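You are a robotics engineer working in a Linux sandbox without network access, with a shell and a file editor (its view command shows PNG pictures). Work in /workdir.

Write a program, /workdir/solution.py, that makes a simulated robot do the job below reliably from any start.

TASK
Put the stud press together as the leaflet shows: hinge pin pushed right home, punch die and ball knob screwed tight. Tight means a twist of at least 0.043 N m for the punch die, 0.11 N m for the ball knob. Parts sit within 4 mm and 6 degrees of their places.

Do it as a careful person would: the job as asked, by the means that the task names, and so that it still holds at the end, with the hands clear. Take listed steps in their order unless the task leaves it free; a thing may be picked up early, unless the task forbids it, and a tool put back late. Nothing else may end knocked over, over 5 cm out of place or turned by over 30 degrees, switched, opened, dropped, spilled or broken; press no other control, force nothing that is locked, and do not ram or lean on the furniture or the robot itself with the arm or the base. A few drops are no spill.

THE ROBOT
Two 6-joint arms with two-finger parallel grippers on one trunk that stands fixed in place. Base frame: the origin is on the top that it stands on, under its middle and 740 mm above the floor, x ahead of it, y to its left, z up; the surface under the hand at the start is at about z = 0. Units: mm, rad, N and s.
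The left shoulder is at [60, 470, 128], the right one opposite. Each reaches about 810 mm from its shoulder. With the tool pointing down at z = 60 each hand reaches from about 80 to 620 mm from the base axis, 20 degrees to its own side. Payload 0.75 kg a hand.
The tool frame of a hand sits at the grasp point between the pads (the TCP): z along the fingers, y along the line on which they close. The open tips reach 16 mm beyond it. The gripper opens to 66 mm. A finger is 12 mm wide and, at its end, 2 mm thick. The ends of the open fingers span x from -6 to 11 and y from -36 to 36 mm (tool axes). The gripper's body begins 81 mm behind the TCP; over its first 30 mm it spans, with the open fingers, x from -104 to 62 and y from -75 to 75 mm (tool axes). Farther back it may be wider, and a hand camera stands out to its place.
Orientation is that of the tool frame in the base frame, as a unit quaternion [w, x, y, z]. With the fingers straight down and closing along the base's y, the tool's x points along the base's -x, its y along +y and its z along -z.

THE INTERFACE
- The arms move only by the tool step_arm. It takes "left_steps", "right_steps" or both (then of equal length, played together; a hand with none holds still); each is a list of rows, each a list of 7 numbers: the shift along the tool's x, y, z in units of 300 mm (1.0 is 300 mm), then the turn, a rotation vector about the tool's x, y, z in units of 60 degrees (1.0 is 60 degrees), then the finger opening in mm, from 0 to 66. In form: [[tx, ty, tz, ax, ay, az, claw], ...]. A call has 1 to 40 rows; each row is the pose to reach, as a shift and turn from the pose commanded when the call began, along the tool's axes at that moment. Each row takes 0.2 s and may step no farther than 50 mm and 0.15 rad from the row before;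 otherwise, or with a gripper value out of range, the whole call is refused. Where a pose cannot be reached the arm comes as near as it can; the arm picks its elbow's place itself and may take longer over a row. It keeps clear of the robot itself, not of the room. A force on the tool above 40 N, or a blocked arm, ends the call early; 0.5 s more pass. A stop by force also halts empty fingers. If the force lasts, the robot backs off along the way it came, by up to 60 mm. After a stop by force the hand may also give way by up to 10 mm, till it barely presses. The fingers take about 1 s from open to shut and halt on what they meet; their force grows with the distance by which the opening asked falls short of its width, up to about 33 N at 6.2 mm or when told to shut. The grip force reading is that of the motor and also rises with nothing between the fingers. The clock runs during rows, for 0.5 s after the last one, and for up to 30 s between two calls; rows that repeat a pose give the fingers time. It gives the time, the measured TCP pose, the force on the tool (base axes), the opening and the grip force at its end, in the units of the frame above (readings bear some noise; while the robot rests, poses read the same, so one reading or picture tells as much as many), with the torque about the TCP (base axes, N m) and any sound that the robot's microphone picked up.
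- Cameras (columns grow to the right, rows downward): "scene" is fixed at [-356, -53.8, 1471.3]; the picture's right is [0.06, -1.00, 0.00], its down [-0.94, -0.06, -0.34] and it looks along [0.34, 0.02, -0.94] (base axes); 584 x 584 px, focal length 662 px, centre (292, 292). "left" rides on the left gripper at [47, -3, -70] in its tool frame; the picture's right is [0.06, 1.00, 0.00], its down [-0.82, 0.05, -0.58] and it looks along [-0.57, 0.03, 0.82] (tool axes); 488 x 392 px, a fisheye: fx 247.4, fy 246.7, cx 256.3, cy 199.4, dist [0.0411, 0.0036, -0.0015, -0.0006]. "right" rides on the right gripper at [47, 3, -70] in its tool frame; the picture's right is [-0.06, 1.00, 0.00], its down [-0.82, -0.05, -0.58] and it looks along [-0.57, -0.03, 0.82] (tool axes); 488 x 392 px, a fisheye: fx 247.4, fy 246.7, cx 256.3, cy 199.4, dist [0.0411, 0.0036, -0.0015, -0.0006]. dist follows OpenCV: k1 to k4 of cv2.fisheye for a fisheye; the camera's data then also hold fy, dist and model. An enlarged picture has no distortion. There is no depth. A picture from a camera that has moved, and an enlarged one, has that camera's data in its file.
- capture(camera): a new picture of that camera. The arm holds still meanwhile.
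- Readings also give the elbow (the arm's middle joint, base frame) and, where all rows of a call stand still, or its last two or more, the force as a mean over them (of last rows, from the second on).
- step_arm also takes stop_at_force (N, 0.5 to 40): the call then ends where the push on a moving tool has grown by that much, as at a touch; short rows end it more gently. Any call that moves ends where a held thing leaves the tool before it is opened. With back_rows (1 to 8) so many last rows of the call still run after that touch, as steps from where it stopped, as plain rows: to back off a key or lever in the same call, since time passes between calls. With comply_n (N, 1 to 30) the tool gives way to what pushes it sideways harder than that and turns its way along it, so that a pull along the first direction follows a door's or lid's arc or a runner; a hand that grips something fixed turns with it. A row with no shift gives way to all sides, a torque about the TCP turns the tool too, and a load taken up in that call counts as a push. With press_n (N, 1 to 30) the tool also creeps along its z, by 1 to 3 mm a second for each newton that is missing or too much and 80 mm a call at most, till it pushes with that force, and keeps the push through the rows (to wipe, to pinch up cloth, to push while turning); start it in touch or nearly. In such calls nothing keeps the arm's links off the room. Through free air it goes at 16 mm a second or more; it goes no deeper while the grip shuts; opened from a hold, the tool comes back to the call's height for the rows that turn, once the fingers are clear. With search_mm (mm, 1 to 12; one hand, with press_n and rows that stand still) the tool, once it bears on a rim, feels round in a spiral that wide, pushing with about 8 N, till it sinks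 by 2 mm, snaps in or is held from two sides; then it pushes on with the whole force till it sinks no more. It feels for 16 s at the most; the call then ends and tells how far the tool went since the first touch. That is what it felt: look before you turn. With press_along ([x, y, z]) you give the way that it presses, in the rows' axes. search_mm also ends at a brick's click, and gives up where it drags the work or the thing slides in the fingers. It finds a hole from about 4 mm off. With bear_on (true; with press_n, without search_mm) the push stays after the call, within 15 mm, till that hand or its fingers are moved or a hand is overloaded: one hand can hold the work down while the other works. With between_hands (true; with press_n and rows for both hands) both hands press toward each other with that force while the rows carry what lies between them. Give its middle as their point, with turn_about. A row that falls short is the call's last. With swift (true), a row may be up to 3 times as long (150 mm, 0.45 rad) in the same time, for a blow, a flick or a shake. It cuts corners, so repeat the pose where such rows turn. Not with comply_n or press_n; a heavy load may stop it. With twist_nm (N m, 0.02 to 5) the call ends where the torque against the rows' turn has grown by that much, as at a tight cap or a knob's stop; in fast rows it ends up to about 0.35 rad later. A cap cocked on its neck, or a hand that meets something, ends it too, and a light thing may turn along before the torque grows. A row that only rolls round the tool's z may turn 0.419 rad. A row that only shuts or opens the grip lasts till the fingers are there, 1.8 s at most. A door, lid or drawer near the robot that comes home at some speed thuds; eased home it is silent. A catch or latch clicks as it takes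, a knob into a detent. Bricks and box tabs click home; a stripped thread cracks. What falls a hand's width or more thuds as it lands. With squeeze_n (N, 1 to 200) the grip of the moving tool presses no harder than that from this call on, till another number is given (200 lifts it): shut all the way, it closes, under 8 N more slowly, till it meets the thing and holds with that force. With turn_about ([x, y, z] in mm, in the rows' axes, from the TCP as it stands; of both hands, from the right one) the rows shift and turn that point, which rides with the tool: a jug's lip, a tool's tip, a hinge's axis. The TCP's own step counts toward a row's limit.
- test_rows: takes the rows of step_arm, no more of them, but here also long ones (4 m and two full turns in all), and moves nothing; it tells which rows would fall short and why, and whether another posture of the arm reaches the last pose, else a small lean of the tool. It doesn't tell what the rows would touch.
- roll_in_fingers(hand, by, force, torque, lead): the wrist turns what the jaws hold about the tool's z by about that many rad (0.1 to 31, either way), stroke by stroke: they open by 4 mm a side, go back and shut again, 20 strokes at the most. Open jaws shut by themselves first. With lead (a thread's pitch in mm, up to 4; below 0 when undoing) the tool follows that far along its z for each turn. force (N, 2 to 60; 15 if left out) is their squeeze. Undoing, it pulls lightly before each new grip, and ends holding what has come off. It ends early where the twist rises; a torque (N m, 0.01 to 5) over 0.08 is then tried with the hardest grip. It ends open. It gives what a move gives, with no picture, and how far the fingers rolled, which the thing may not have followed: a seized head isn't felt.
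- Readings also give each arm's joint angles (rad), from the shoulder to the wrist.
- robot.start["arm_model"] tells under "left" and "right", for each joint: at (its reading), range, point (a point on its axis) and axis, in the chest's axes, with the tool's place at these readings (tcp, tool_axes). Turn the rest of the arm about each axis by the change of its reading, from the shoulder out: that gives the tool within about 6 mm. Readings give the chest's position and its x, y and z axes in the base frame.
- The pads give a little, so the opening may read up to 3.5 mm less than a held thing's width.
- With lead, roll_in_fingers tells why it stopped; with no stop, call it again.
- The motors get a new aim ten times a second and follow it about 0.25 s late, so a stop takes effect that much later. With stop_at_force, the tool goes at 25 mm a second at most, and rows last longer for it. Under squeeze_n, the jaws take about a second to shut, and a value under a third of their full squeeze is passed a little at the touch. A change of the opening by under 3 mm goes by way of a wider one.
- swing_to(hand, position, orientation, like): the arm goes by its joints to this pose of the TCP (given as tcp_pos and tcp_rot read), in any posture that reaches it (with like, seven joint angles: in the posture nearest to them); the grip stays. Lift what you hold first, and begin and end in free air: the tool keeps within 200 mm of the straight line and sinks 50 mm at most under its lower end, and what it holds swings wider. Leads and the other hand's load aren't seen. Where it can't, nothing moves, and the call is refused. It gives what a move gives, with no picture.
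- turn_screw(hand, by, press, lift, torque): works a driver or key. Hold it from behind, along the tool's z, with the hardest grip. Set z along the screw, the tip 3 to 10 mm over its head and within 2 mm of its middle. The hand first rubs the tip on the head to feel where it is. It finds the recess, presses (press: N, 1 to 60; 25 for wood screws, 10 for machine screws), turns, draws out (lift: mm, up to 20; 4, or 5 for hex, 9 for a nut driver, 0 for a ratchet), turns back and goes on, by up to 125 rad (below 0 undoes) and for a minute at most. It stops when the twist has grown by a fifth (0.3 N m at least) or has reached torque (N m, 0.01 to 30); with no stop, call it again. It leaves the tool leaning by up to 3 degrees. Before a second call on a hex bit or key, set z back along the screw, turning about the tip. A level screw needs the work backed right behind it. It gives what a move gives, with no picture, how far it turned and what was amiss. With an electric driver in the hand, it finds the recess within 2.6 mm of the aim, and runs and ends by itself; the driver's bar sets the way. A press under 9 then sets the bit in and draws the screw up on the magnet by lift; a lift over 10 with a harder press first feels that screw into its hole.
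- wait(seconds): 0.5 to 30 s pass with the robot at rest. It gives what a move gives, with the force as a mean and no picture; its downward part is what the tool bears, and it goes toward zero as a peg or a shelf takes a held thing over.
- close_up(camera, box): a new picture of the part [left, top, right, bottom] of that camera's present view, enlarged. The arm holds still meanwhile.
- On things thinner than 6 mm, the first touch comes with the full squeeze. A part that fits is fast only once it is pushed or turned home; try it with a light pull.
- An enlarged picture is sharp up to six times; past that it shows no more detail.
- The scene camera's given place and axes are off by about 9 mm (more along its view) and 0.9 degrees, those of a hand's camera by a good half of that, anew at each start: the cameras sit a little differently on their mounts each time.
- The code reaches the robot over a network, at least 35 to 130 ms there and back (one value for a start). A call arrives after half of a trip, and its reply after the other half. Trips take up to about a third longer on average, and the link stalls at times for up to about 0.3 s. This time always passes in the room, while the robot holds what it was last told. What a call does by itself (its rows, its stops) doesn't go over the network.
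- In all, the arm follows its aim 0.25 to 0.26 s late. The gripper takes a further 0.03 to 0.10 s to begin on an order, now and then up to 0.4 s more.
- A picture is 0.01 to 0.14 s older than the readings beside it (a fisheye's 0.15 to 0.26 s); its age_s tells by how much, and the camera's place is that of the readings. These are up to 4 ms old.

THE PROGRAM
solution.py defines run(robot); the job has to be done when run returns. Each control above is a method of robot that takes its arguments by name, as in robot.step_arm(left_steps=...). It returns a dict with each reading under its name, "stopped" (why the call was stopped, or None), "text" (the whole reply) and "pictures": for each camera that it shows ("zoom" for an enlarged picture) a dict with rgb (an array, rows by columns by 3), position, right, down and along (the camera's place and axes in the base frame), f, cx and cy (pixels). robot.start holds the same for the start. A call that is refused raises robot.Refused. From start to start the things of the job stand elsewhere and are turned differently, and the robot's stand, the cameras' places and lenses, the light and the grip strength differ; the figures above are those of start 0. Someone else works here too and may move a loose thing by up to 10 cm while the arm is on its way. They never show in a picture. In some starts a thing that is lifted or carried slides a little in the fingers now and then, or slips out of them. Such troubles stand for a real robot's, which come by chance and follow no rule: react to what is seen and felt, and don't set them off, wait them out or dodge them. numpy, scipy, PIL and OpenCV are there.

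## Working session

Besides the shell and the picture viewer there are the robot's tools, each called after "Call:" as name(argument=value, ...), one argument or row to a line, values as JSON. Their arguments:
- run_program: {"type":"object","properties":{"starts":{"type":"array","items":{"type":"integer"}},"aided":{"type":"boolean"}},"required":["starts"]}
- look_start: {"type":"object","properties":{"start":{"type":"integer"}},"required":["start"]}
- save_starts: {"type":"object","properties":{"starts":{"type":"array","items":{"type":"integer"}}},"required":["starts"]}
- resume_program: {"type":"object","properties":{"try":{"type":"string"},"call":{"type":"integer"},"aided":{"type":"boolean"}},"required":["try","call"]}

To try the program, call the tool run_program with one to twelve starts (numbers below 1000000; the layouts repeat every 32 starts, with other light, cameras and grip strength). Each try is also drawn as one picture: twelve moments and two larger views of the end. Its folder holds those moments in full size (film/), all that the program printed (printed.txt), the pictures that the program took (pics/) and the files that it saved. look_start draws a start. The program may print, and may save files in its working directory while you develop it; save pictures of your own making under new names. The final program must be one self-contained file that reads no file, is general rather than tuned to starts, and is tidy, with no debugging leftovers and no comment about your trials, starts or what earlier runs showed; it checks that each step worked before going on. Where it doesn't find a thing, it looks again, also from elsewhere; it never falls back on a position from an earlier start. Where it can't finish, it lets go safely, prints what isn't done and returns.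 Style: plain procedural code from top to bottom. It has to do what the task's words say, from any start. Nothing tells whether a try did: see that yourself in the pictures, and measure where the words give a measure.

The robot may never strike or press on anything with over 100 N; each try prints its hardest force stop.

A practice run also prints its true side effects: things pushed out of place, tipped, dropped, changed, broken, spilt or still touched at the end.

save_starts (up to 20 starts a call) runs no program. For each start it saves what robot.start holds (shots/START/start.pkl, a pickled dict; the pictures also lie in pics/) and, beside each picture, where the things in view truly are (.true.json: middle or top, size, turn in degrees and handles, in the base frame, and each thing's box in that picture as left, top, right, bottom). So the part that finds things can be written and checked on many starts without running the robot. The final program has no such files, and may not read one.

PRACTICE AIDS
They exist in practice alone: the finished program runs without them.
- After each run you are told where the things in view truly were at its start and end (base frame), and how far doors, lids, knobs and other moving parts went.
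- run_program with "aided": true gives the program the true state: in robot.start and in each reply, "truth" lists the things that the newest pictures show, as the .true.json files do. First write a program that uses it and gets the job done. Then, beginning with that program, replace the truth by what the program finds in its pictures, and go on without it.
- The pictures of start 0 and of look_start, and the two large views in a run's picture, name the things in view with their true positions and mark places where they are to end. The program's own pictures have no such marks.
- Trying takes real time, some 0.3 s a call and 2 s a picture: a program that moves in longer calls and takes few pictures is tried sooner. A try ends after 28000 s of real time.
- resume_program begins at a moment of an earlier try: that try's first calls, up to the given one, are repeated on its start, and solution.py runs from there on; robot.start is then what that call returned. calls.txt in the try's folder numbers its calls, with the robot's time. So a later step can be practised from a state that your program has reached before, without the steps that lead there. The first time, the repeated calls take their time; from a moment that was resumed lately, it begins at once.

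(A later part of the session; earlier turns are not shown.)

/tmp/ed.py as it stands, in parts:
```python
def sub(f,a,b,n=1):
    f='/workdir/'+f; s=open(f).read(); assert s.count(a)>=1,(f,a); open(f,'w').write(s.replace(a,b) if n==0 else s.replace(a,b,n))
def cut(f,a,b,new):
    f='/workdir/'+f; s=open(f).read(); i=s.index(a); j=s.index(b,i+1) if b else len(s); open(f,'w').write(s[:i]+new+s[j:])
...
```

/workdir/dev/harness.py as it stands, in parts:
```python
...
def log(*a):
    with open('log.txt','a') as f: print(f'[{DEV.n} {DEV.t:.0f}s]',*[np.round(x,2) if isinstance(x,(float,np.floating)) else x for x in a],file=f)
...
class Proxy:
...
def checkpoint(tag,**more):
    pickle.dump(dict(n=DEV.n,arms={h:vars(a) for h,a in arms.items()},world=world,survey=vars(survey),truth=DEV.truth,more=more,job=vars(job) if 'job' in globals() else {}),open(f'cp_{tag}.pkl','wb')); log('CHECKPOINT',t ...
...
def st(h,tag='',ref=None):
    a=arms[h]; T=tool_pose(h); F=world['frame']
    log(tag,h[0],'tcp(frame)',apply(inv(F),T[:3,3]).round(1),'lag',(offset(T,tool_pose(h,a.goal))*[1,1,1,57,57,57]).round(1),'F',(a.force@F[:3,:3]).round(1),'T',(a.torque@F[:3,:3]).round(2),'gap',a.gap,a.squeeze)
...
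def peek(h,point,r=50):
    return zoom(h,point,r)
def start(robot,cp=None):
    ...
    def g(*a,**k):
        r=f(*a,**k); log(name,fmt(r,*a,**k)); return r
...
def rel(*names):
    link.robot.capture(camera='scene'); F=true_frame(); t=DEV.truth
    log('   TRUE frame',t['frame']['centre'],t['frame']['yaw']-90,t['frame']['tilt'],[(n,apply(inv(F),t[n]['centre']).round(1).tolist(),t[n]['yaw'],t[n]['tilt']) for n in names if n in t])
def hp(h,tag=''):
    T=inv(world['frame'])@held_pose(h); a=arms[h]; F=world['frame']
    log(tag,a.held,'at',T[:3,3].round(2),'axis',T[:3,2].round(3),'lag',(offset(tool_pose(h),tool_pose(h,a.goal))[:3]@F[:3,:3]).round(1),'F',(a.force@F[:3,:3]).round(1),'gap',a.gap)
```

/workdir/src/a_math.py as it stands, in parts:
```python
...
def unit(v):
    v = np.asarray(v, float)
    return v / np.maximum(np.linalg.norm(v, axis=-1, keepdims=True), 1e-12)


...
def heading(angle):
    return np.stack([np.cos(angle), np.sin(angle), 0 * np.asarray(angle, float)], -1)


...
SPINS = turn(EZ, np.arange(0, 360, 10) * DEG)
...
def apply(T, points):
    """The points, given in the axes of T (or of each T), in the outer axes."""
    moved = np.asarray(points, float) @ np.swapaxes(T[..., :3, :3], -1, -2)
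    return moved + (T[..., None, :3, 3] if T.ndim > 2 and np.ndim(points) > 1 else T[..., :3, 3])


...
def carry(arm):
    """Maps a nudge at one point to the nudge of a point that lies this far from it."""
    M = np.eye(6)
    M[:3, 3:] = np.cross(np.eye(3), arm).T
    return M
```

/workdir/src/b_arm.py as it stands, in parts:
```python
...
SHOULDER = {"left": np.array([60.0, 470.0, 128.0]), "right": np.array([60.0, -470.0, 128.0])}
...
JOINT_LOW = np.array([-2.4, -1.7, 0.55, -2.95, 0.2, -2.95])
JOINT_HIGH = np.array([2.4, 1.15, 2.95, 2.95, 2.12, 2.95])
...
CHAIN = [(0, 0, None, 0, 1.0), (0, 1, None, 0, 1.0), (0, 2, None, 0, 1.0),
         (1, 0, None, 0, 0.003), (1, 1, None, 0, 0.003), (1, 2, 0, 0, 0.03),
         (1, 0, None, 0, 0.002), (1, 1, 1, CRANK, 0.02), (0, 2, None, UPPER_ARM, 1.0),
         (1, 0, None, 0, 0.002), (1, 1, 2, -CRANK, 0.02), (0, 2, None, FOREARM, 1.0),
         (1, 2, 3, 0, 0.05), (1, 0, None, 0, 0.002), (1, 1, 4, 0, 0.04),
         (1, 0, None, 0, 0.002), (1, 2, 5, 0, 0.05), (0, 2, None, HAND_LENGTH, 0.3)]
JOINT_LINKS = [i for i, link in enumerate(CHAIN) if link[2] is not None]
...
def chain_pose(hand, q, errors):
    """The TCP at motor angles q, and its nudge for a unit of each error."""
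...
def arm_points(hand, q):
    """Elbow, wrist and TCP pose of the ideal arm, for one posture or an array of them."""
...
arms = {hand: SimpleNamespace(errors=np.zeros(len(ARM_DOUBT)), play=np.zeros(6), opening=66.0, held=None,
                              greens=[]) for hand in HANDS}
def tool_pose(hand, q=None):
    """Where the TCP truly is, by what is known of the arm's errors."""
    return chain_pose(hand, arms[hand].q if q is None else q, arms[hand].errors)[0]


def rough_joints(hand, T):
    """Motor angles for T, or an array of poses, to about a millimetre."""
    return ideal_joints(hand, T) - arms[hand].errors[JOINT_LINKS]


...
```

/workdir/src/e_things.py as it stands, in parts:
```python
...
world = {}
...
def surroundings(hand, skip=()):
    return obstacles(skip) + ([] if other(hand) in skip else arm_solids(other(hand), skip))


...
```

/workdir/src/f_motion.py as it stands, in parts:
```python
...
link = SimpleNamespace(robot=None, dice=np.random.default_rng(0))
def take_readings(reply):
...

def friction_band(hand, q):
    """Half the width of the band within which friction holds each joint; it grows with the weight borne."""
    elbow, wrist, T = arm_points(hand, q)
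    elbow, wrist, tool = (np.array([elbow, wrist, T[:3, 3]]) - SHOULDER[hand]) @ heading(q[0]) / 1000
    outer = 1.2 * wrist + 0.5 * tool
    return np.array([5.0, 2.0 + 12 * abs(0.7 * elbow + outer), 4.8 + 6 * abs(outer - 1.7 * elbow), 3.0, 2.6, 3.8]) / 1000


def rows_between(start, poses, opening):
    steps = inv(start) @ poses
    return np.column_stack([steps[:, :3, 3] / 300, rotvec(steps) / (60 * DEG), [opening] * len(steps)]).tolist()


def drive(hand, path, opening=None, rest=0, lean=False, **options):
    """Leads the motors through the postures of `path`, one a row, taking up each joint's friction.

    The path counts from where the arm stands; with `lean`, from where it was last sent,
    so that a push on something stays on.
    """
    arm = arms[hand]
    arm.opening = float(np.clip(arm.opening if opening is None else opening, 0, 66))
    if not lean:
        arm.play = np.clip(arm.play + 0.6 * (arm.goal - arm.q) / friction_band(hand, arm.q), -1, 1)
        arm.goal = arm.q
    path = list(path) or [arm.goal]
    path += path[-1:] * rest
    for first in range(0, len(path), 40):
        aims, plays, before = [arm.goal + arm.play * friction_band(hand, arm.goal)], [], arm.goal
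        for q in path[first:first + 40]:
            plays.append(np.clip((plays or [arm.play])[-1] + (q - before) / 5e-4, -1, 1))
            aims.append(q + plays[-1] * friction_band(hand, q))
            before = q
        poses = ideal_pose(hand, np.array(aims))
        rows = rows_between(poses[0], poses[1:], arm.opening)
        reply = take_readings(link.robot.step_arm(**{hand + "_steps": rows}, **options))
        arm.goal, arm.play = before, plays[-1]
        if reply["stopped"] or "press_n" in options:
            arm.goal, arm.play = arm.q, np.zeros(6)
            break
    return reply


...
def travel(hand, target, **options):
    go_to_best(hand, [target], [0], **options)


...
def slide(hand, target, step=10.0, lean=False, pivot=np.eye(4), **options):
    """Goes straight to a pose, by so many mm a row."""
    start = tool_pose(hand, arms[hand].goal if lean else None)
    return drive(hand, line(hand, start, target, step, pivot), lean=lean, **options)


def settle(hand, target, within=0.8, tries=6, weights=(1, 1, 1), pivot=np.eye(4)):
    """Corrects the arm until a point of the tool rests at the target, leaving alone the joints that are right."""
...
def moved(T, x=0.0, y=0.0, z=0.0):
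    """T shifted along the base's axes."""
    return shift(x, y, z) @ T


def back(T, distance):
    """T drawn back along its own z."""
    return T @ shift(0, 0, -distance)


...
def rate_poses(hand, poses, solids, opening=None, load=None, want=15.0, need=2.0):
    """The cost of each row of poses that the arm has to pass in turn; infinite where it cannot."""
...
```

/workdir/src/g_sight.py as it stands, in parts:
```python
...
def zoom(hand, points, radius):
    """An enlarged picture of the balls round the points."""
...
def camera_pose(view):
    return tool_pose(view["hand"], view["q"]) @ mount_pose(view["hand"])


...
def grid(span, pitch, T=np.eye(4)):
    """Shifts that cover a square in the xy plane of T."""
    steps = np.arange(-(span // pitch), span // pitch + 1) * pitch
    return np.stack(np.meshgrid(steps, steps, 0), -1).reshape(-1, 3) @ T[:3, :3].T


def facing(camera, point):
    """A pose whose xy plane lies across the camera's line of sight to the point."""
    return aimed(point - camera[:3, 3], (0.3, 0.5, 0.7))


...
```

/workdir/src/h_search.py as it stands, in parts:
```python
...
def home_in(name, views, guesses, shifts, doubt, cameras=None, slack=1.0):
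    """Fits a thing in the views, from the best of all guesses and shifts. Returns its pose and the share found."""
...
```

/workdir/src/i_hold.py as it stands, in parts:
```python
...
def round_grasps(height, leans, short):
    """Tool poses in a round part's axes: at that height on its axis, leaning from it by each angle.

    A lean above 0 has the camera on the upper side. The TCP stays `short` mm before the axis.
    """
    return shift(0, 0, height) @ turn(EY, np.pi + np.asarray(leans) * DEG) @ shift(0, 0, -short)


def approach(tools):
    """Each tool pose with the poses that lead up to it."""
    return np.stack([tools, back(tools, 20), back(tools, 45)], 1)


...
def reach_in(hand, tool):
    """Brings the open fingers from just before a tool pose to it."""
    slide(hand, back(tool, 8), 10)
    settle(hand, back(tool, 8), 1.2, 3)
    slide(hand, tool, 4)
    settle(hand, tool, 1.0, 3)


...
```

```bash
cd /workdir && cat src/c_shape.py src/d_image.py
```

```text
# ---------------------------------------------------------------- shapes

def arc(x, y, radius, start=0.0, end=360.0, step=10.0):
    angles = np.linspace(start, end, max(2, int(round(abs(end - start) / step)) + 1)) * DEG
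    points = np.stack([x + radius * np.cos(angles), y + radius * np.sin(angles)], 1)
    return points[:-1] if end - start == 360 else points


def prism(outline, low, high, T=np.eye(4), bevel=0.0):
    """An outline in the xy plane of T, drawn out along its z; `bevel` rounds its edges."""
    corners = np.vstack(outline).astype(float)
    ahead = np.roll(corners, -1, 0)
    if np.sum(corners[:, 0] * ahead[:, 1] - corners[:, 1] * ahead[:, 0]) < 0:
        corners = corners[::-1]
    along = unit(np.roll(corners, -1, 0) - corners)
    out = np.stack([along[:, 1], -along[:, 0]], 1)
    before = np.roll(out, 1, 0)
    corners = corners - bevel * (out + before) / (1 + np.sum(out * before, 1))[:, None]
    box = np.array([[*corners.min(0) - bevel, low], [*corners.max(0) + bevel, high]])
    return dict(corners=corners, out=out, low=low + bevel, high=high - bevel, T=T, bevel=bevel, box=box)


def rod(radius, low, high, T=np.eye(4), bevel=0.0):
    return dict(prism([arc(0, 0, radius * 1.0013)], low, high, T, bevel), radius=radius - bevel)


def block(low, high, T=np.eye(4), bevel=0.0):
    outline = [(low[0], low[1]), (high[0], low[1]), (high[0], high[1]), (low[0], high[1])]
    return dict(prism(outline, low[2], high[2], T, bevel), square=True)


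def shape(solids, spacing, rings=(), **traits):
    """Solids together with points on their edges: place, direction, both faces' normals, bevel.

    `rings` are circles on its faces, such as the mouths of holes: a radius and a pose each.
    """
    rows = []
    for solid in solids:
        a, out = solid["corners"], np.pad(solid["out"], ((0, 0), (0, 1)))
        low, high, edges = solid["low"], solid["high"], []
        for i in range(len(a)):
            b = a[(i + 1) % len(a)]
            edges.append(([*a[i], low], [*b, low], out[i], -EZ))
            edges.append(([*a[i], high], [*b, high], out[i], EZ))
            if np.cross(out[i - 1], out[i])[2] > 0:
                edges.append(([*a[i], low], [*a[i], high], out[i - 1], out[i]))
        R = solid["T"][:3, :3]
        for start, end, one, other in edges:
            start, end = apply(solid["T"], [start, end])
            count = max(1, int(round(norm(end - start) / spacing)))
            rows += [[*(start + (end - start) * (k + 0.5) / count), *unit(end - start),
                      *R @ one, *R @ other, solid["bevel"]] for k in range(count)]
    marks = []
    for radius, T in rings:
        spokes = T @ turn(EZ, np.linspace(0, 2 * np.pi, int(7 * radius / spacing) + 8, endpoint=False))
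        marks += [[*apply(S, radius * EX), *S[:3, 1], *S[:3, 2], *-S[:3, 0]] for S in spokes]
    edges = np.array(rows)
    low, high = edges[:, :3].min(0) - edges[0, 12], edges[:, :3].max(0) + edges[0, 12]
    return dict(solids=solids, edges=edges, marks=np.reshape(marks, (-1, 12)), middle=(low + high) / 2,
                radius=norm(high - low) / 2, **traits)


def ray_depth(solids, eye, targets):
    """How far each line from the eye runs before it meets a solid; its target lies at 1."""
    depth = np.full(len(targets), 1e6)
    for solid in solids:
        back = inv(solid["T"])
        o = apply(back, eye)
        d = apply(back, targets) - o
        d[np.abs(d) < 1e-9] = 1e-9
        ends = (solid["box"] - o)[:, None] / d
        i = np.flatnonzero(np.maximum(ends.min(0).max(1), 0) < np.minimum(ends.max(0).min(1), depth))
        if not len(i):
            continue
        ends = np.array([[solid["low"] - o[2]], [solid["high"] - o[2]]]) / d[i, 2]
        first, last, d = np.maximum(ends.min(0), 0), ends.max(0), d[i, :2]
        square = np.sum(d * d, 1)
        if "radius" in solid:
            nearest = -(d @ o[:2]) / square
            half = nearest ** 2 - (o[:2] @ o[:2] - solid["radius"] ** 2) / square
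            first = np.maximum(first, nearest - np.sqrt(np.abs(half)))
            last = np.where(half > 0, np.minimum(last, nearest + np.sqrt(np.abs(half))), -1)
        else:
            a = solid["corners"] - o[:2]
            side, along = d[:, :1] * a[:, 1] - d[:, 1:] * a[:, 0], d @ a.T / square[:, None]
            side2, along2 = np.roll(side, -1, 1), np.roll(along, -1, 1)
            crosses = (side > 0) != (side2 > 0)
            t = along + (along2 - along) * side / np.where(crosses, side - side2, 1)
            t = np.where(crosses & (t > first[:, None]), t, np.inf)
            first = np.where(np.isfinite(t).sum(1) % 2, first, t.min(1))
        depth[i] = np.minimum(depth[i], np.where(first < last, first, 1e6))
    return depth


def contour(model, eye):
    """Points of the model's outline as seen from the eye, their direction and outward normal.

    For a model that asks for `inner`, also its creases and the outlines in front of its other parts.
    """
    edges, marks, inner = model["edges"], model["marks"], model.get("inner", False)
    sight = eye - edges[:, :3]
    one, other = np.sum(edges[:, 6:9] * sight, 1) > 0, np.sum(edges[:, 9:12] * sight, 1) > 0
    rim = one != other
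    keep = rim | (inner & one & other & (np.sum(edges[:, 6:9] * edges[:, 9:12], 1) < 0.5))
    edges, sight, rim = edges[keep], sight[keep], rim[keep]
    middle = unit(edges[:, 6:9] + edges[:, 9:12])
    out = unit(np.cross(edges[:, 3:6], sight))
    out *= np.where(np.sum(out * middle, 1) < 0, -1, 1)[:, None]
    lift = np.where(rim[:, None], out, middle)
    points = edges[:, :3] + lift * edges[:, 12:]
    if inner:
        free = ray_depth(model["solids"], eye, points + 0.4 * lift) > 1
    else:
        beyond = np.vstack([points + 0.4 * lift, points + 2.0 * lift])
        free = ray_depth(model["solids"], eye, beyond).reshape(2, -1).min(0) > 1e5
    points, along, out = points[free], edges[free, 3:6], out[free]
    marks = marks[np.sum(unit(eye - marks[:, :3]) * marks[:, 6:9], 1) > 0.25]
    if len(marks):
        marks = marks[ray_depth(model["solids"], eye, marks[:, :3] + 1.5 * marks[:, 6:9]) > 1]
        inward = unit(np.cross(marks[:, 3:6], eye - marks[:, :3]))
        inward *= np.sign(np.sum(inward * marks[:, 9:], 1))[:, None]
        return np.vstack([points, marks[:, :3]]), np.vstack([along, marks[:, 3:6]]), np.vstack([out, inward])
    return points, along, out


def placed(solids, T):
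    return [dict(solid, T=T @ solid["T"]) for solid in solids]


def distance_to(solids, points, far=1e3):
    """Each point's distance from the nearest solid, up to `far`; negative inside."""
    best = np.full(len(points), float(far))
    for solid in solids:
        low, high = solid["box"]
        middle = apply(solid["T"], (low + high) / 2)
        extent = np.abs(solid["T"][:3, :3]) @ (high - low) / 2 + far
        i = np.flatnonzero(np.abs(points[:, 2] - middle[2]) < extent[2])
        i = i[np.all(np.abs(points[i, :2] - middle[:2]) < extent[:2], 1)]
        if not len(i):
            continue
        p = apply(inv(solid["T"]), points[i])
        if "radius" in solid:
            side = norm(p[:, :2]) - solid["radius"]
        elif "square" in solid:
            over = np.abs(p[:, :2] - (low + high)[:2] / 2) - (high - low)[:2] / 2 + solid["bevel"]
            side = norm(np.maximum(over, 0)) + np.minimum(over.max(1), 0)
        else:
            a = solid["corners"]
            run, d = np.roll(a, -1, 0) - a, p[:, None, :2] - a
            t = np.clip(np.sum(d * run, 2) / np.sum(run * run, 1), 0, 1)
            side = norm(d - t[..., None] * run).min(1)
            crosses = (d[..., 1] < 0) != (d[..., 1] < run[:, 1])
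            left = (run[:, 0] * d[..., 1] - run[:, 1] * d[..., 0]) * run[:, 1] > 0
            side = np.where(np.sum(crosses & left, 1) % 2, -side, side)
        cap = np.maximum(solid["low"] - p[:, 2], p[:, 2] - solid["high"])
        gap = np.hypot(np.maximum(side, 0), np.maximum(cap, 0)) + np.minimum(np.maximum(side, cap), 0)
        best[i] = np.minimum(best[i], gap - solid["bevel"])
    return best


# ---------------------------------------------------------------- pictures

TABLE_GREEN = np.array([79.0, 100.0, 82.0])


def project(view, X):
    """Array coordinates of points given in the camera's axes."""
    lens = view["lens"]
    if lens.get("model") == "fisheye":
        r = np.hypot(X[..., 0], X[..., 1]) + 1e-9
        t, k = np.arctan2(r, X[..., 2]), lens["dist"]
        s = t * (1 + t ** 2 * (k[0] + t ** 2 * (k[1] + t ** 2 * (k[2] + t ** 2 * k[3])))) / r
        s = np.where(t < 1.35, s, 1e3)
    else:
        s = 1 / np.maximum(X[..., 2], 1e-3)
    return np.stack([lens["cx"] - 0.5 + lens["f"] * s * X[..., 0],
                     lens["cy"] - 0.5 + lens.get("fy", lens["f"]) * s * X[..., 1]], -1)


def pixel_rays(view, uv):
    """Directions, in the camera's axes, of array coordinates."""
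    lens, uv = view["lens"], np.asarray(uv, float)
    x = (uv[..., 0] + 0.5 - lens["cx"]) / lens["f"]
    y = (uv[..., 1] + 0.5 - lens["cy"]) / lens.get("fy", lens["f"])
    if lens.get("model") != "fisheye":
        return unit(np.stack([x, y, np.ones_like(x)], -1))
    bent, k = np.hypot(x, y) + 1e-12, lens["dist"]
    t = bent
    for _ in range(6):
        t = bent / (1 + t ** 2 * (k[0] + t ** 2 * (k[1] + t ** 2 * (k[2] + t ** 2 * k[3]))))
    return np.stack([x / bent * np.sin(t), y / bent * np.sin(t), np.cos(t)], -1)


def in_picture(view, uv, margin=3):
    rows, columns = view["rgb"].shape[:2]
    inside = np.all((uv > margin) & (uv < [columns - 1 - margin, rows - 1 - margin]), -1)
    if view["lens"].get("model") == "fisheye":
        inside &= norm(uv - [view["lens"]["cx"], view["lens"]["cy"]]) < 262 - margin
    return inside


def sample(image, uv):
    flat = np.clip(uv, -9, 9999).reshape(-1, 2).astype(np.float32)
    padded = np.pad(flat, ((0, -len(flat) % 1024 + 1024), (0, 0))).reshape(-1, 1024, 2)
    values = cv2.remap(image, padded, None, cv2.INTER_LINEAR, borderMode=cv2.BORDER_REPLICATE)
    return values.reshape(-1, *image.shape[2:])[:len(flat)].reshape(uv.shape[:-1] + image.shape[2:])


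def ramp(x, low, high):
    return np.clip((x - low) / (high - low), 0, 1)


def balanced(rgb, greens):
    """The picture without its camera's colour cast; `greens` collects how that camera shows the table."""
    rgb = cv2.GaussianBlur(np.asarray(rgb, np.float32), (0, 0), 0.6)
    c = rgb[::3, ::3].reshape(-1, 3)
    c = c[(c[:, 1] > 1.08 * np.maximum(c[:, 0], c[:, 2])) & (c[:, 1] > 35)]
    if len(c) > 1500:
        greens.append(np.median(c, 0))
    return rgb * np.float32(TABLE_GREEN / np.median(greens or [TABLE_GREEN], 0))


def blue(c):
    r, g, b = np.moveaxis(c, -1, 0)
    return ramp((b - r) / (b + r + 20), 0.04, 0.17) * ramp((b - g) / (b + g + 20), -0.025, 0.055)


def white(c):
    return ramp(c.min(-1), 95, 125) * ramp(c.min(-1) / (c.max(-1) + 1), 0.7, 0.8)


def red(c):
    return ramp((c[..., 0] - c[..., 1]) / (c[..., 0] + c[..., 1] + 15), 0.2, 0.4)


def brass(c):
    r, g, b = np.moveaxis(c, -1, 0)
    return ramp((g - b) / (g + b + 10), 0.27, 0.42) * ramp(r / (g + 1), 0.75, 0.95)


def grey(c):
    r, g, b = np.moveaxis(c, -1, 0)
    return ramp((2 * g - r - b) / (g + 15), 0.24, 0.12) * ramp(np.abs(r - b) / (r + b + 30), 0.22, 0.12)


def dark(c):
    return grey(c) * ramp(c[..., 1], 140, 105)


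def shiny(c):
    return ramp(c[..., 1], 100, 150) * ramp(c[..., 2] / (c[..., 0] + 1), 0.45, 0.7) * ramp(c[..., 0] / (c[..., 1] + 1), 0.8, 0.9)


def find_edges(view, uv, normal, reach, tint):
    """Looks along each normal for an edge: its distance in pixels and how sure it is.

    With a tint, the edge must lead from that colour to another; else any contrast will do.
    """
    steps = np.arange(-reach - 3, reach + 3.1, 0.5)
    along = np.stack([-normal[:, 1], normal[:, 0]], 1)[:, None]
    line = uv[:, None] + steps[:, None] * normal[:, None]
    sides = [sample(view["rgb"], line + k * along) for k in (-1.2, 0, 1.2)]
    colour = sum(sides) / 3
    slope = norm(colour[:, 7:-5] - colour[:, 5:-7])
    askew = norm(sides[0] - sides[2])[:, 6:-6] / 2.4
    level = colour.mean(2)[:, 6:-6] + 30
    score = ramp(slope / level, 0.015, 0.2) * ramp(askew / (slope + 1e-3), 0.9, 0.4)
    if tint:
        share = tint(colour)
        score = np.sqrt(score) * np.maximum(share[:, 2:-10] - share[:, 10:-2], 0)
    peak = (slope >= np.roll(slope, 1, 1)) & (slope > np.roll(slope, -1, 1))
    peak[:, [0, -1]] = False
    score = score * peak * in_picture(view, line[:, 6:-6])
    steps, rows = steps[6:-6], np.arange(len(uv))
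    strength = slope / (slope.max(1, keepdims=True) + 1e-6)
    best = np.argmax(score * (0.5 + strength) * np.exp(-0.7 * (steps / reach) ** 2), 1).clip(1, len(steps) - 2)
    a, b, c = slope[rows, best - 1], slope[rows, best], slope[rows, best + 1]
    return steps[best] + 0.25 * np.clip((a - c) / np.minimum(a - 2 * b + c, -1e-6), -1, 1), score[rows, best]


def edge_terms(view, camera, model, T, reach, screens=()):
    """How the model at T misses the picture's edges: pixels, their rate per nudge of T, sureness."""
    eye = camera[:3, 3]
    points, along, out = contour(model, apply(inv(T), eye))
    points, along, out = apply(T, points), along @ T[:3, :3].T, out @ T[:3, :3].T
    back = inv(camera)
    uv = project(view, apply(back, points))
    keep = in_picture(view, uv) & (ray_depth(screens, eye, points) > 0.99)
    points, along, out, uv = points[keep], along[keep], out[keep], uv[keep]
    if not len(points):
        return np.zeros(0), np.zeros((0, 6)), np.zeros(0), uv
    run = project(view, apply(back, points + 0.1 * along)) - uv
    step = (project(view, apply(back, points + 0.1 * out)) - uv) / 0.1
    normal = unit(np.stack([-run[:, 1], run[:, 0]], 1))
    gain = np.sum(normal * step, 1)
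    normal *= np.sign(gain)[:, None]
    miss, sure = find_edges(view, uv, normal, reach, model.get("tint"))
    rate = np.abs(gain)[:, None] * np.hstack([out, np.cross(points - T[:3, 3], out)])
    return miss, rate, sure, uv + normal * miss[:, None]


def pixels_per_mm(view, camera, point):
    return view["lens"]["f"] / norm(point - camera[:3, 3])


def fit_edges(views, cameras, screens, model, T, doubt, reaches, slack=0.01, guess=None):
    """Moves the model from T onto the edges in the views; `doubt` is the covariance of the guess (T by default).

    Edges are sought within each of the `reaches` (mm) in turn; each camera may be off by `slack` mm.
    Returns the pose, the information that the edges gave and the share of the outline found.
    """
    count, guess = len(views), T if guess is None else guess
    belief = np.diag([0] * 6 + [slack ** -2] * 3 * count)
    belief[:6, :6] = np.linalg.inv(doubt)
    own = np.zeros((count, 3))
    for reach in reaches:
        rows = []
        for k, (view, camera) in enumerate(zip(views, cameras)):
            scale = pixels_per_mm(view, camera, apply(T, model["middle"]))
            pixels = int(np.clip(reach * scale, 2, 24) + 0.5)
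            miss, rate, sure, _ = edge_terms(view, camera, model, shift(*own[k]) @ T, pixels, screens[k])
            noise = max(0.5, pixels / 6, 0.12 * scale)
            rate = np.hstack([rate, np.kron(np.eye(count)[k], rate[:, :3])])
            trust = sure * min(1.0, 40 / max(1, sure.sum()))
            rows.append(np.column_stack([miss / noise, sure, trust, rate / noise]))
        rows = np.vstack(rows)
        miss, sure, trust, rate = *rows.T[:3], rows[:, 3:]
        pull, step = belief @ np.append(offset(T, guess), -own), np.zeros(len(belief))
        for width in (2.5, 1.5, 1.0, 1.0):
            weight = trust / (1 + ((miss - rate @ step) / width) ** 2) ** 1.5
            known = (rate * weight[:, None]).T @ rate + belief
            step = np.linalg.solve(known, rate.T @ (weight * miss) + pull)
        T, own = nudge(T, step[:6]), own + step[6:].reshape(-1, 3)
    gained = known[:6, :6] - belief[:6, :6] - known[:6, 6:] @ np.linalg.solve(known[6:, 6:], known[6:, :6])
    found = (sure > 0.15) & (np.abs(miss - rate @ step) < 2.4)
    return T, gained, found.sum() / max(len(miss), 12)


def edge_layers(rgb, spread, heed=1.0):
    """For twelve directions of the normal, how clear an edge lies within `spread` pixels."""
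    level = np.log(rgb + 25)
    gx, gy = cv2.Sobel(level, -1, 1, 0, scale=0.125), cv2.Sobel(level, -1, 0, 1, scale=0.125)
    c, s = (gx * gx - gy * gy) @ np.ones(3, np.float32), (gx * gy) @ np.full(3, 2, np.float32)
    power = np.hypot(c, s) + 1e-6
    strength = heed * np.sqrt(ramp(np.sqrt(power), 0.02, 0.16)) / power ** 3
    disc = cv2.getStructuringElement(cv2.MORPH_ELLIPSE, (2 * spread + 1,) * 2)
    layers = []
    for x, y, _ in heading(np.arange(12) * np.pi / 6).tolist():
        agreeing = np.maximum(c * x + s * y, 0)
        layer = cv2.dilate(strength * agreeing * agreeing * agreeing, disc)
        layers.append(cv2.blur(layer, (spread // 2 * 2 + 1,) * 2))
    return np.array(layers) - 0.7 * np.mean(layers, 0)


def layer_of(normal):
    return np.round(azimuth(normal) * 12 / np.pi).astype(int) % 12
```

```bash
cd /workdir && cat dev/exp6.py dev/exp8.py dev/exp12.py dev/exp13.py dev/exp14.py dev/sag.py dev/build.py dev/ed.py dev/last.sh dev/vw.py dev/core.py
```

```text
def run(robot):
    start(robot); park('right'); find_frame('left')
    for h in HANDS: study_frame(h,6); report(h); park(h)
    find_leaflet(); checkpoint('cal')
    seek('left',['die tray','cup','spring','ram','punch','pin'],np.array([150,230,0])); park('left')
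    seek('right',['lever tray','lever','knob'],np.array([130,-210,0])); park('right')
    compare(); checkpoint('seen')
def run(robot):
    start(robot,'/workdir/runs/016_start12/cp_seen.pkl'); 
    set_frame(); rel(); 
    for h in HANDS: study_frame(h,1); report(h)
    park('right'); checkpoint('frame'); h='left'
    place=world['frame']@shift(0,0,ANVIL_TOP-15)
    log(look_closely(h,'cup',world['cup']))
    tool,c=choose_grasp(h,'cup',round_grasps(24.5,[-50,-55],11),36,22,place,(0,22)); log(c)
    take(h,'cup',tool,36); st(h,'took')
    slide(h,moved(tool_pose(h),z=32),5); rel('cup')
    bring(h,place,22,[0]); hp(h,'brought')
    line_up(h,place,20,apply(world['frame'],ANVIL_TOP*EZ)); hp(h,'lined'); rel('cup'); checkpoint('cupline')
    for g in (16,12,6,0,-3):
        slide(h,tool_for(h,place,g),2,lean=g<16); hp(h,f'gap {g}')
    rel('cup'); let_go(h,36); rel('cup'); peek('right',place[:3,3]+15*EZ,40); checkpoint('cup')
def run(robot):
    start(robot,'/workdir/runs/022_start12/cp_cupline.pkl'); h='left'; arm=arms[h]
    F=world['frame']; place=F@shift(0,0,ANVIL_TOP-15)
    slide(h,tool_for(h,place,7),2); hp(h,'fed')
    if gap_left(h,place)>11: slide(h,tool_for(h,place,17),2); feel_in(h,place); hp(h,'felt')
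    slide(h,tool_for(h,place,0),2); hp(h,'down'); let_go(h,36); rel('cup'); world['cup']=place
    park('right'); checkpoint('cup')
    place=F@shift(0,0,HEAD_TOP)
    log(look_closely(h,'spring',world['spring']))
    tool,c=choose_grasp(h,'spring',round_grasps(23,[-30,-45,30,45],9),36,22,place,(0,15)); log(c,(inv(world['spring'])@tool)[:3,2])
    take(h,'spring',tool,36); st(h,'took')
    slide(h,moved(tool_pose(h),z=30),5); rel('spring')
    bring(h,place,18,[0]); hp(h,'brought')
    line_up(h,place,6,place[:3,3]); hp(h,'lined'); rel('spring'); checkpoint('springline')
    slide(h,tool_for(h,place,-1.5),2); hp(h,'down'); rel('spring'); peek('right',place[:3,3]+15*EZ,40)
    let_go(h,40); rel('spring'); peek('right',place[:3,3]+15*EZ,40); park('right'); checkpoint('spring')
    place=F@shift(0,0,HEAD_TOP+29.6-87.7)
    log(look_closely(h,'ram',world['ram']))
    tool,c=choose_grasp(h,'ram',round_grasps(91.7,[-30,-45,30,45],9),44,27,place,(0,45,95),['spring']); log(c,(inv(world['ram'])@tool)[:3,2])
    take(h,'ram',tool,44); st(h,'took')
    slide(h,moved(tool_pose(h),z=30),5); rel('ram')
    bring(h,place,110,[95,45,0],['spring']); hp(h,'brought')
    line_up(h,place,94,apply(F,(0,0,HEAD_TOP+29.6)),radius=55); hp(h,'lined'); rel('ram','spring'); checkpoint('ramline')
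def peck(h,place,mouth,tries,aim=None):
    arm=arms[h]; F=world['frame']
    for k in range(tries):
        views=[zoom(s,apply(place,(0,0,mouth+18)),48) for s in HANDS]; sh,C=gauge(h,views,'frame')
        over=aim(views,C) if aim else place
        settle(h,tool_for(h,over,mouth+3.5),0.5,4,(1,1,0.35),arm.grip); hp(h,'hover')
        slide(h,tool_for(h,over,mouth-4.5),2); hp(h,'TRY'); rel('ram','spring')
        if gap_left(h,place)<mouth-2: log('IN',k); return True
        slide(h,moved(tool_pose(h),z=5),2.5)
def run(robot):
    start(robot,'/workdir/runs/028_start12/cp_ramin.pkl'); h='left'; arm=arms[h]
    F=world['frame']; place=F@shift(0,0,HEAD_TOP+30-87.7); wins=0
    world['spring']=F@shift(0,0,HEAD_TOP)
    def aim(views,C):
        world['spring'],s2=home_in('spring',views,[world['spring']],grid(5,0.8),np.diag([3,3,0.3,0.003,0.003,0.01])**2,C,0.15)
        return pose(place[:3,:3],[*world['spring'][:2,3],place[2,3]])
    slide(h,moved(tool_pose(h),z=7),3)
    peck(h,place,87.7,6,aim); slide(h,moved(tool_pose(h),z=68-gap_left(h,place)),2); slide(h,tool_for(h,place,64),2)
    for k in range(5):
        if k: slide(h,moved(tool_pose(h),z=64-gap_left(h,place)),2)
        if not peck(h,place,57.7,8): return
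    for g in (44,30,15,0):
        slide(h,tool_for(h,place,g),2.5); hp(h); rel('ram','spring')
        if gap_left(h,place)>g+4: return
    peek('right',apply(F,(0,0,170)),45)
    let_go(h,50); rel('ram','spring'); peek('right',apply(F,(0,0,150)),90); world['spring']=F@shift(0,0,HEAD_TOP); world['ram']=place; checkpoint('ram')
def run(robot):
    start(robot,'/workdir/runs/030_start12/cp_ram.pkl'); h='left'; arm=arms[h]
    F=world['frame']; FLIP=shift(0,0,30)@turn(EY,np.pi); world['punch']=world['punch']@FLIP
    park('right'); log(look_closely(h,'punch',world['punch']))
    place=F@aimed(-EZ,EX,(0,0,101.3))
    S=[world['die tray']@shift(x,y,46)@FLIP for x,y in ((20,45),(20,-45),(66,0),(-27,3),(20,0))]
    C=[[choose_grasp(h,'punch',round_grasps(18,[l],9),30,15,place,(0,14),['ram'],T=s)[1] for l in (95,100,105,110,115)] for s in S]; log(np.round(C,1))
    station=S[np.argmin(np.min(C,1))]
    tool,c=choose_grasp(h,'punch',round_grasps(16,[150,180,-150],10),30,15,station,(0,-15),['die tray']); log(c)
    take(h,'punch',tool,30); st(h,'took'); slide(h,moved(tool_pose(h),z=25),5)
    bring(h,station,-15,[0],['die tray']); settle(h,tool_for(h,station,-8),1.5,2,pivot=arm.grip); slide(h,tool_for(h,station,1.5),2); hp(h,'down'); let_go(h,34); rel('punch')
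    log(look_closely(h,'punch',world['punch']))
    tool,c=choose_grasp(h,'punch',round_grasps(18,[100,105,110],9),30,15,place,(0,14),['ram'])
    take(h,'punch',tool,30); st(h,'took'); slide(h,moved(tool_pose(h),z=20),5)
    bring(h,place,15,[0],['ram']); hp(h,'brought')
    line_up(h,place,13,apply(F,(0,0,92))); hp(h,'lined'); rel('ram','punch'); checkpoint('punchline')
    for g in (7,4,1):
        slide(h,tool_for(h,place,g),1.5,lean=g<7); hp(h,f'gap {g}'); rel('ram','punch'); peek('right',apply(F,(0,0,88)),28)
    checkpoint('punchup')
__name__='x'
exec(open('/workdir/dev/mv.py').read())
from scipy.optimize import least_squares
def G(h,q):
    T,r=chain_pose(h,q,np.zeros(len(CHAIN))); r=r[:,JOINT_LINKS]; e,w,_=arm_points(h,q); out=[]
    for p,last in ((e,2),(w,4),(T[:3,3],6),(apply(T,(-100,0,-200)),6)):
        J=(carry(p-T[:3,3])@r)[2].copy(); J[last:]=0; out.append(-J/1000)
    return np.array(out)
segs=[]
for run in sys.argv[1:]:
    M=moves(run)
    for h in HANDS:
        seg=None
        for n,k,kw,r in M:
            q=motor_angles(h,r)
            if seg is None or r['stopped'] or 'press_n' in kw: seg=dict(h=h,C=ideal_pose(h,q),R=np.eye(4),obs=[],run=run); segs.append(seg); continue
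            if h+'_steps' not in kw: continue
            rows=kw[h+'_steps']; P=[seg['R']]+[seg['R']@rowpose(x) for x in rows]; seg['R']=P[-1]
            if len(rows)>=8:
                c=ideal_joints(h,seg['C']@np.array(P)); d=c[-1]-c[-7]
                seg['obs'].append((P[-1],q,np.clip(d/0.03,-1,1)*friction_band(h,q),np.abs(d)>0.03,G(h,q),n))
segs=[s for s in segs if len(s['obs'])>=2]; print([(s['run'],s['h'],len(s['obs'])) for s in segs])
def sag(x,g): return np.array([0,x[0]*(0.7*g[0,1]+1.2*g[1,1]+0.5*g[2,1]),x[1]*(1.2*g[1,2]+0.5*g[2,2]),x[2]*g[2,3]+x[5]*g[3,3],x[3]*g[2,4]+x[6]*g[3,4],x[4]*g[3,5]])
def res(x,show=False):
    out=[]
    for i,s in enumerate(segs):
        C=nudge(s['C'],x[7+6*i:13+6*i]*[10,10,10,.01,.01,.01])
        for R,q,b,ok,g,n in s['obs']:
            e=(ideal_joints(s['h'],C@R)-q-b)*1e3-sag(x,g); out.append(e*np.where(ok,1,0.3))
            if show: print(s['run'],s['h'][0],n,e.round(0),ok*1)
    return np.ravel(out)
x=least_squares(res,np.zeros(7+6*len(segs)),loss='soft_l1',f_scale=3).x; res(x,True); print(x[:7]); print(x[7:].reshape(-1,6)*10); print(res(x).reshape(-1,6).std(0))
import glob,sys
s=''.join(open(f).read() for f in sorted(glob.glob('/workdir/src/[a-z]_*.py')))
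if len(sys.argv)>1: s+=''.join(open(f'/workdir/dev/{n}.py').read() for n in ['tools','harness']+sys.argv[1:])
compile(s,'solution.py','exec'); open('/workdir/solution.py','w').write(s); print(len(s.split('\n')),'lines')
def sub(f,a,b,n=1):
    f='/workdir/'+f; s=open(f).read(); assert s.count(a)>=1,(f,a); open(f,'w').write(s.replace(a,b) if n==0 else s.replace(a,b,n))
def cut(f,a,b,new):
    f='/workdir/'+f; s=open(f).read(); i=s.index(a); j=s.index(b,i+1) if b else len(s); open(f,'w').write(s[:i]+new+s[j:])
def add(f,t): open('/workdir/'+f,'a').write(t)
#!/bin/bash
# last.sh [n fits] [cols] [width]: log + montage of last fits of newest run
R=${R:-$(ls -d /workdir/runs/* | tail -1)}; echo $R; cut -c1-${3:-260} $R/log.txt | tail -${T:-70}
[ "${1:-0}" != 0 ] && python3 /workdir/dev/mont.py /tmp/m.png ${2:-4} 0.85 $(ls $R/fits/*.png | tail -$1)
exec(open('/workdir/dev/core.py').read())
R=os.environ.get('R') or sorted(os.listdir('/workdir/runs'))[-1]
V=load(R); sel=[int(x) for x in sys.argv[3:]]
V=[v for v in V if v['n'] in sel] if sel and sel[0]>0 else V[sel[0] if sel else 0:]
sheet([pic(v,float(sys.argv[2]),v['n']) for v in V],int(sys.argv[1]))
import glob,pickle,sys,time,os,json
for _f in sorted(glob.glob('/workdir/src/[a-z]_*.py')): exec(compile(open(_f).read(),_f,'exec'))
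exec(open('/workdir/dev/tools.py').read())
def load(run,n=None,state=True):
    if n is None: return [load(run,int(f[-8:-4]),False) for f in sorted(glob.glob(f'/workdir/runs/{run}/views/*.pkl'))]
    v=pickle.load(open(f'/workdir/runs/{run}/views/{n:04d}.pkl','rb')); v['raw']=v['rgb']; v['rgb']=balanced(v['rgb'],list(v['arms'][v['hand']].get('greens',[])))
    if state: setstate(v)
    return v
def setstate(v):
    for h in HANDS: vars(arms[h]).update(v['arms'][h])
    world.clear(); world.update(v['world'])
def setcp(run,tag):
    d=pickle.load(open(f'/workdir/runs/{run}/cp_{tag}.pkl','rb'))
    for h in HANDS: vars(arms[h]).update(d['arms'][h])
    world.clear(); world.update(d['world']); vars(survey).update(d['survey'])
    if 'job' in globals(): vars(job).update(d['job'])
    if int(run[:3])<=15:
        for g in survey.sightings: g['pose']=g['pose']@shift(0,0,-1.8)
        adjust()
    return d
def tframe(v): t=v['truth']['frame']; return standing(*t['centre'][:2],0,(t['yaw']-90)*DEG)@inv(FRAME_MIDDLE)
def label(im,t): cv2.putText(im,str(t),(4,16),0,0.55,(0,255,255),2); return im
def logged(run):
    V={v['n']:v for v in load(run)}; out={}
    for l in open(f'/workdir/runs/{run}/log.txt'):
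        w=l.split()
        if len(w)>3 and w[3]=='sweep': out.setdefault(w[2],[]).append(V[int(w[0][1:])])
        if len(w)>3 and w[2]=='close': out.setdefault(w[3],[]).append(V[int(w[0][1:])])
    return out
def pic(v,sc=1,t=''): return label(cv2.resize(np.clip(v['rgb'],0,255).astype(np.uint8)[...,::-1].copy(),None,fx=sc,fy=sc,interpolation=cv2.INTER_AREA),t)
```

```bash
cd /workdir && cat > /tmp/e.py <<'EOF'
exec(open('/workdir/dev/ed.py').read())
cut('src/f_motion.py','def friction_band','def rows_between','''def give(hand, q):
    """How far each joint sags under the arm's weight, and half the width of the band in which friction holds it."""
    elbow, wrist, T = arm_points(hand, q)
    fore, tool = unit(wrist - elbow), T[:3, 2]
    wrist_loads = -np.cross([fore, unit(np.cross(fore, tool)), tool], 6.4 * tool - 1.6 * T[:3, 0])[:, 2]
    elbow, wrist, tip = (np.array([elbow, wrist, T[:3, 3]]) - SHOULDER[hand]) @ heading(q[0]) / 1000
    upper, lower = 0.7 * elbow + 1.2 * wrist + 0.5 * tip, 1.2 * wrist + 0.5 * tip - 1.7 * elbow
    sag = np.array([0, 24 * upper, 20 * lower, *wrist_loads])
    return sag / 1000, np.array([5.0, 2.0 + 12 * abs(upper), 4.8 + 6 * abs(lower), 3.0, 2.6, 3.8]) / 1000


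def motor_aim(hand, q, play):
    """What the motors must be told, to stand at q with their friction taken up by so much."""
    sag, band = give(hand, q)
    return q - sag + play * band


''')
sub('src/f_motion.py','friction_band(hand, arm.q), -1','give(hand, arm.q)[1], -1')
sub('src/f_motion.py','[arm.goal + arm.play * friction_band(hand, arm.goal)]','[motor_aim(hand, arm.goal, arm.play)]')
sub('src/f_motion.py','aims.append(q + plays[-1] * friction_band(hand, q))','aims.append(motor_aim(hand, q, plays[-1]))')
sub('src/f_motion.py',"taking up each joint's friction.","making up for each joint's sag and friction.")
EOF
python3 /tmp/e.py
cat > /tmp/t.py <<'EOF'
exec(open('/workdir/dev/core.py').read())
def G(h,q):
    T,r=chain_pose(h,q,np.zeros(len(CHAIN))); r=r[:,JOINT_LINKS]; e,w,_=arm_points(h,q); out=[]
    for p,last in ((e,2),(w,4),(T[:3,3],6),(apply(T,(-100,0,-200)),6)):
        J=(carry(p-T[:3,3])@r)[2].copy(); J[last:]=0; out.append(-J/1000)
    return np.array(out)
x=[-24,-20,-34.5,-30,-20.5,-15.9,5]
def sag(x,g): return np.array([0,x[0]*(0.7*g[0,1]+1.2*g[1,1]+0.5*g[2,1]),x[1]*(1.2*g[1,2]+0.5*g[2,2]),x[2]*g[2,3]+x[5]*g[3,3],x[3]*g[2,4]+x[6]*g[3,4],x[4]*g[3,5]])
rs=np.random.default_rng(0)
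for i in range(5):
    q=rs.uniform(JOINT_LOW,JOINT_HIGH); print(sag(x,G('left',q)).round(1),(-give('left',q)[0]*1000).round(1))
EOF
python3 /tmp/t.py; cat dev/reach.py | head -60; ls start0/pics
```

```text
[ 0.  17.3  4.5  0.2 -5.5 -1.1] [-0.  17.3  4.5  0.2 -5.2 -0.8]
[  0.  -20.1  -8.7   2.5   3.2   0.7] [ -0.  -20.1  -8.7   2.3   1.8   0.5]
[ 0.  10.6 -5.7 -4.2 -4.8  0.8] [-0.  10.6 -5.7 -3.9 -5.1  0.6]
[ 0.   5.1 -0.1 -0.6 -5.9 -1.4] [-0.   5.1 -0.1 -0.5 -6.1 -1.1]
[ 0.  -3.5 -8.7  2.3  4.2  0.9] [-0.  -3.5 -8.7  2.2  5.3  0.7]
exec(open('/workdir/dev/core.py').read())
for h in HANDS: arms[h].q=ideal_joints(h,aimed(-EZ,-EX,(300,SHOULDER[h][1],350))); arms[h].gap=66
world['leaflet']=standing(307,0); world['die tray']=standing(115,240); world['lever tray']=standing(120,-210)
LEV=pose(np.stack([EX,EZ,-EY],1),HINGE)
def best(h,place,grasps,ways,opening,spins=SPINS):
    out=[]
    for g in grasps:
        T=place@spins[:,None]@shift(0,0,np.array(ways))@g
        c=rate_poses(h,T,obstacles(),opening,want=15,need=1); out.append(c.min())
    return np.round(out,1)
for cx in (160,200):
  for F in (0,-30,-45,-60,-75,-90):
    Fr=world['frame']=standing(cx,10,0,F*DEG)@inv(FRAME_MIDDLE)
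    print(cx,F,'axis',Fr[:2,3].round())
    print('  cup L',best('left',Fr@shift(0,0,20),round_grasps(24,[-50,-60],10),[0,20],32),'punch L',best('left',Fr@shift(0,0,70),round_grasps(10,[-65,-75,-85],8),[0,-14],26),'R',best('right',Fr@shift(0,0,70),round_grasps(10,[-65,-75,-85],8),[0,-14],26),
      'roll ram L/R',[best(h,Fr@shift(0,0,92),round_grasps(92,[0],8),[0,30],36) for h in HANDS],'ram L',best('left',Fr@shift(0,0,92),round_grasps(92,[0,30,50,-30,-50],8),[0,95],36))
    g=[shift(95,10,0)@turn(EZ,30*DEG)@turn(EZ,a)@turn(EY,b*DEG)@turn(EX,np.pi)@shift(0,0,-6) for a in (0,np.pi) for b in (-25,0,25)]
    print('  lever R',best('right',Fr@LEV,g,[0],32,np.eye(4)[None]),'pin L',best('left',Fr@aimed(EY,EX,HINGE-23*EY),round_grasps(48,[90,60,30,0,-90,-60],8),[0,45],26),'knob R',best('right',Fr@LEV@STUD,round_grasps(14,[0],0),[0,40],45))
000_left.json
000_left.png
000_right.json
000_right.png
000_scene.json
000_scene.png
```

```bash
cd /workdir && cat > dev/exp15.py <<'EOF'
def run(robot):
    start(robot,'/workdir/runs/032_start12/cp_punchup.pkl'); h='right'; arm=arms[h]
    F=world['frame']; rel('ram','punch'); hp('left')
    slide('left',moved(tool_pose('left'),z=3),1.5,lean=True); hp('left'); rel('ram','punch')
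    world['ram']=moved(world['ram'],z=4)
    tools=world['ram']@SPINS@round_grasps(92,[0],6)[0]
    cost=rate_poses(h,approach(tools),surroundings(h,['ram']),40,want=8,need=0.5); q=rough_joints(h,tools); log(np.round(cost,1),q[:,5].round(1))
    tool=tools[np.argmin(cost+np.abs(q[:,5]))]
    travel(h,back(tool,45),opening=40); settle(h,back(tool,45),2.5,2)
    T=world['ram']; view=zoom(h,apply(T,(0,0,80)),45)
    seen,share=home_in('ram',[view],[T],grid(7,1,facing(camera_pose(view),T[:3,3])),np.diag([2.5,2.5,1.2,0.004,0.004,0.03])**2,slack=0.3)
    tool=moved(tool,*(seen[:3,3]-T[:3,3]))
    reach_in(h,tool); st(h,'there'); rel('ram','punch'); zoom(h,apply(T,(0,0,80)),45); checkpoint('overram')
    for k in range(4):
        r=take_readings(link.robot.roll_in_fingers(hand=h,by=6.3,force=10,lead=1.0)); log(r['text'].split('\n')[-3:]); st(h,'rolled'); st('left'); rel('ram','punch'); peek('left',apply(F,(0,0,92)),28)
    checkpoint('rolled')
EOF
python3 dev/build.py exp15
```

```text
1838 lines
```

Call:
resume_program(
  try="032_start12",
  call=349,
  aided=true,
)

```text
start 12: the program ran to its end; ended at 740 s after 25 calls; force stops 0; side effects: press upper die is still touched; picture: runs/033_start12/film.png
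truly, at the start (base frame, mm): stud press frame middle [230.0, 49.0, 105.0], turned 88.0 degrees; cup die middle [159.0, 269.0, 46.0], turned -92.0 degrees; return spring middle [156.0, 199.0, 61.0], turned -92.0 degrees; ram middle [2.0, 270.0, 48.0], turned -70.0 degrees; press lever middle [191.0, -204.0, 23.0], turned -67.0 degrees; hinge pin middle [202.0, 157.0, 16.0], turned -75.0 degrees; punch die middle [7.0, 183.0, 15.0], turned 9.0 degrees; ball knob middle [-15.0, -192.0, 16.0], turned 115.0 degrees; die tray middle [172.0, 233.0, 29.0], turned -92.0 degrees; stud press leaflet middle [460.0, 14.0, 133.0], turned -89.0 degrees; lever tray middle [179.0, -198.0, 9.0], turned -85.0 degrees
truly, at the end (base frame, mm): stud press frame middle [195.0, 30.0, 105.0], turned 40.0 degrees; cup die middle [217.0, 4.0, 35.0], turned 69.0 degrees; return spring middle [218.0, 4.0, 165.0], turned -12.0 degrees; ram middle [218.0, 3.0, 145.0], turned 4.0 degrees; press lever middle [191.0, -204.0, 23.0], turned -67.0 degrees; hinge pin middle [201.0, 158.0, 16.0], turned -75.0 degrees; punch die middle [217.0, 8.0, 82.0], turned -114.0 degrees; ball knob middle [-15.0, -192.0, 16.0], turned 115.0 degrees; stud press leaflet middle [460.0, 14.0, 133.0], turned -89.0 degrees; lever tray middle [179.0, -198.0, 9.0], turned -85.0 degrees; die tray middle [171.0, 234.0, 29.0], turned -92.0 degrees
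```

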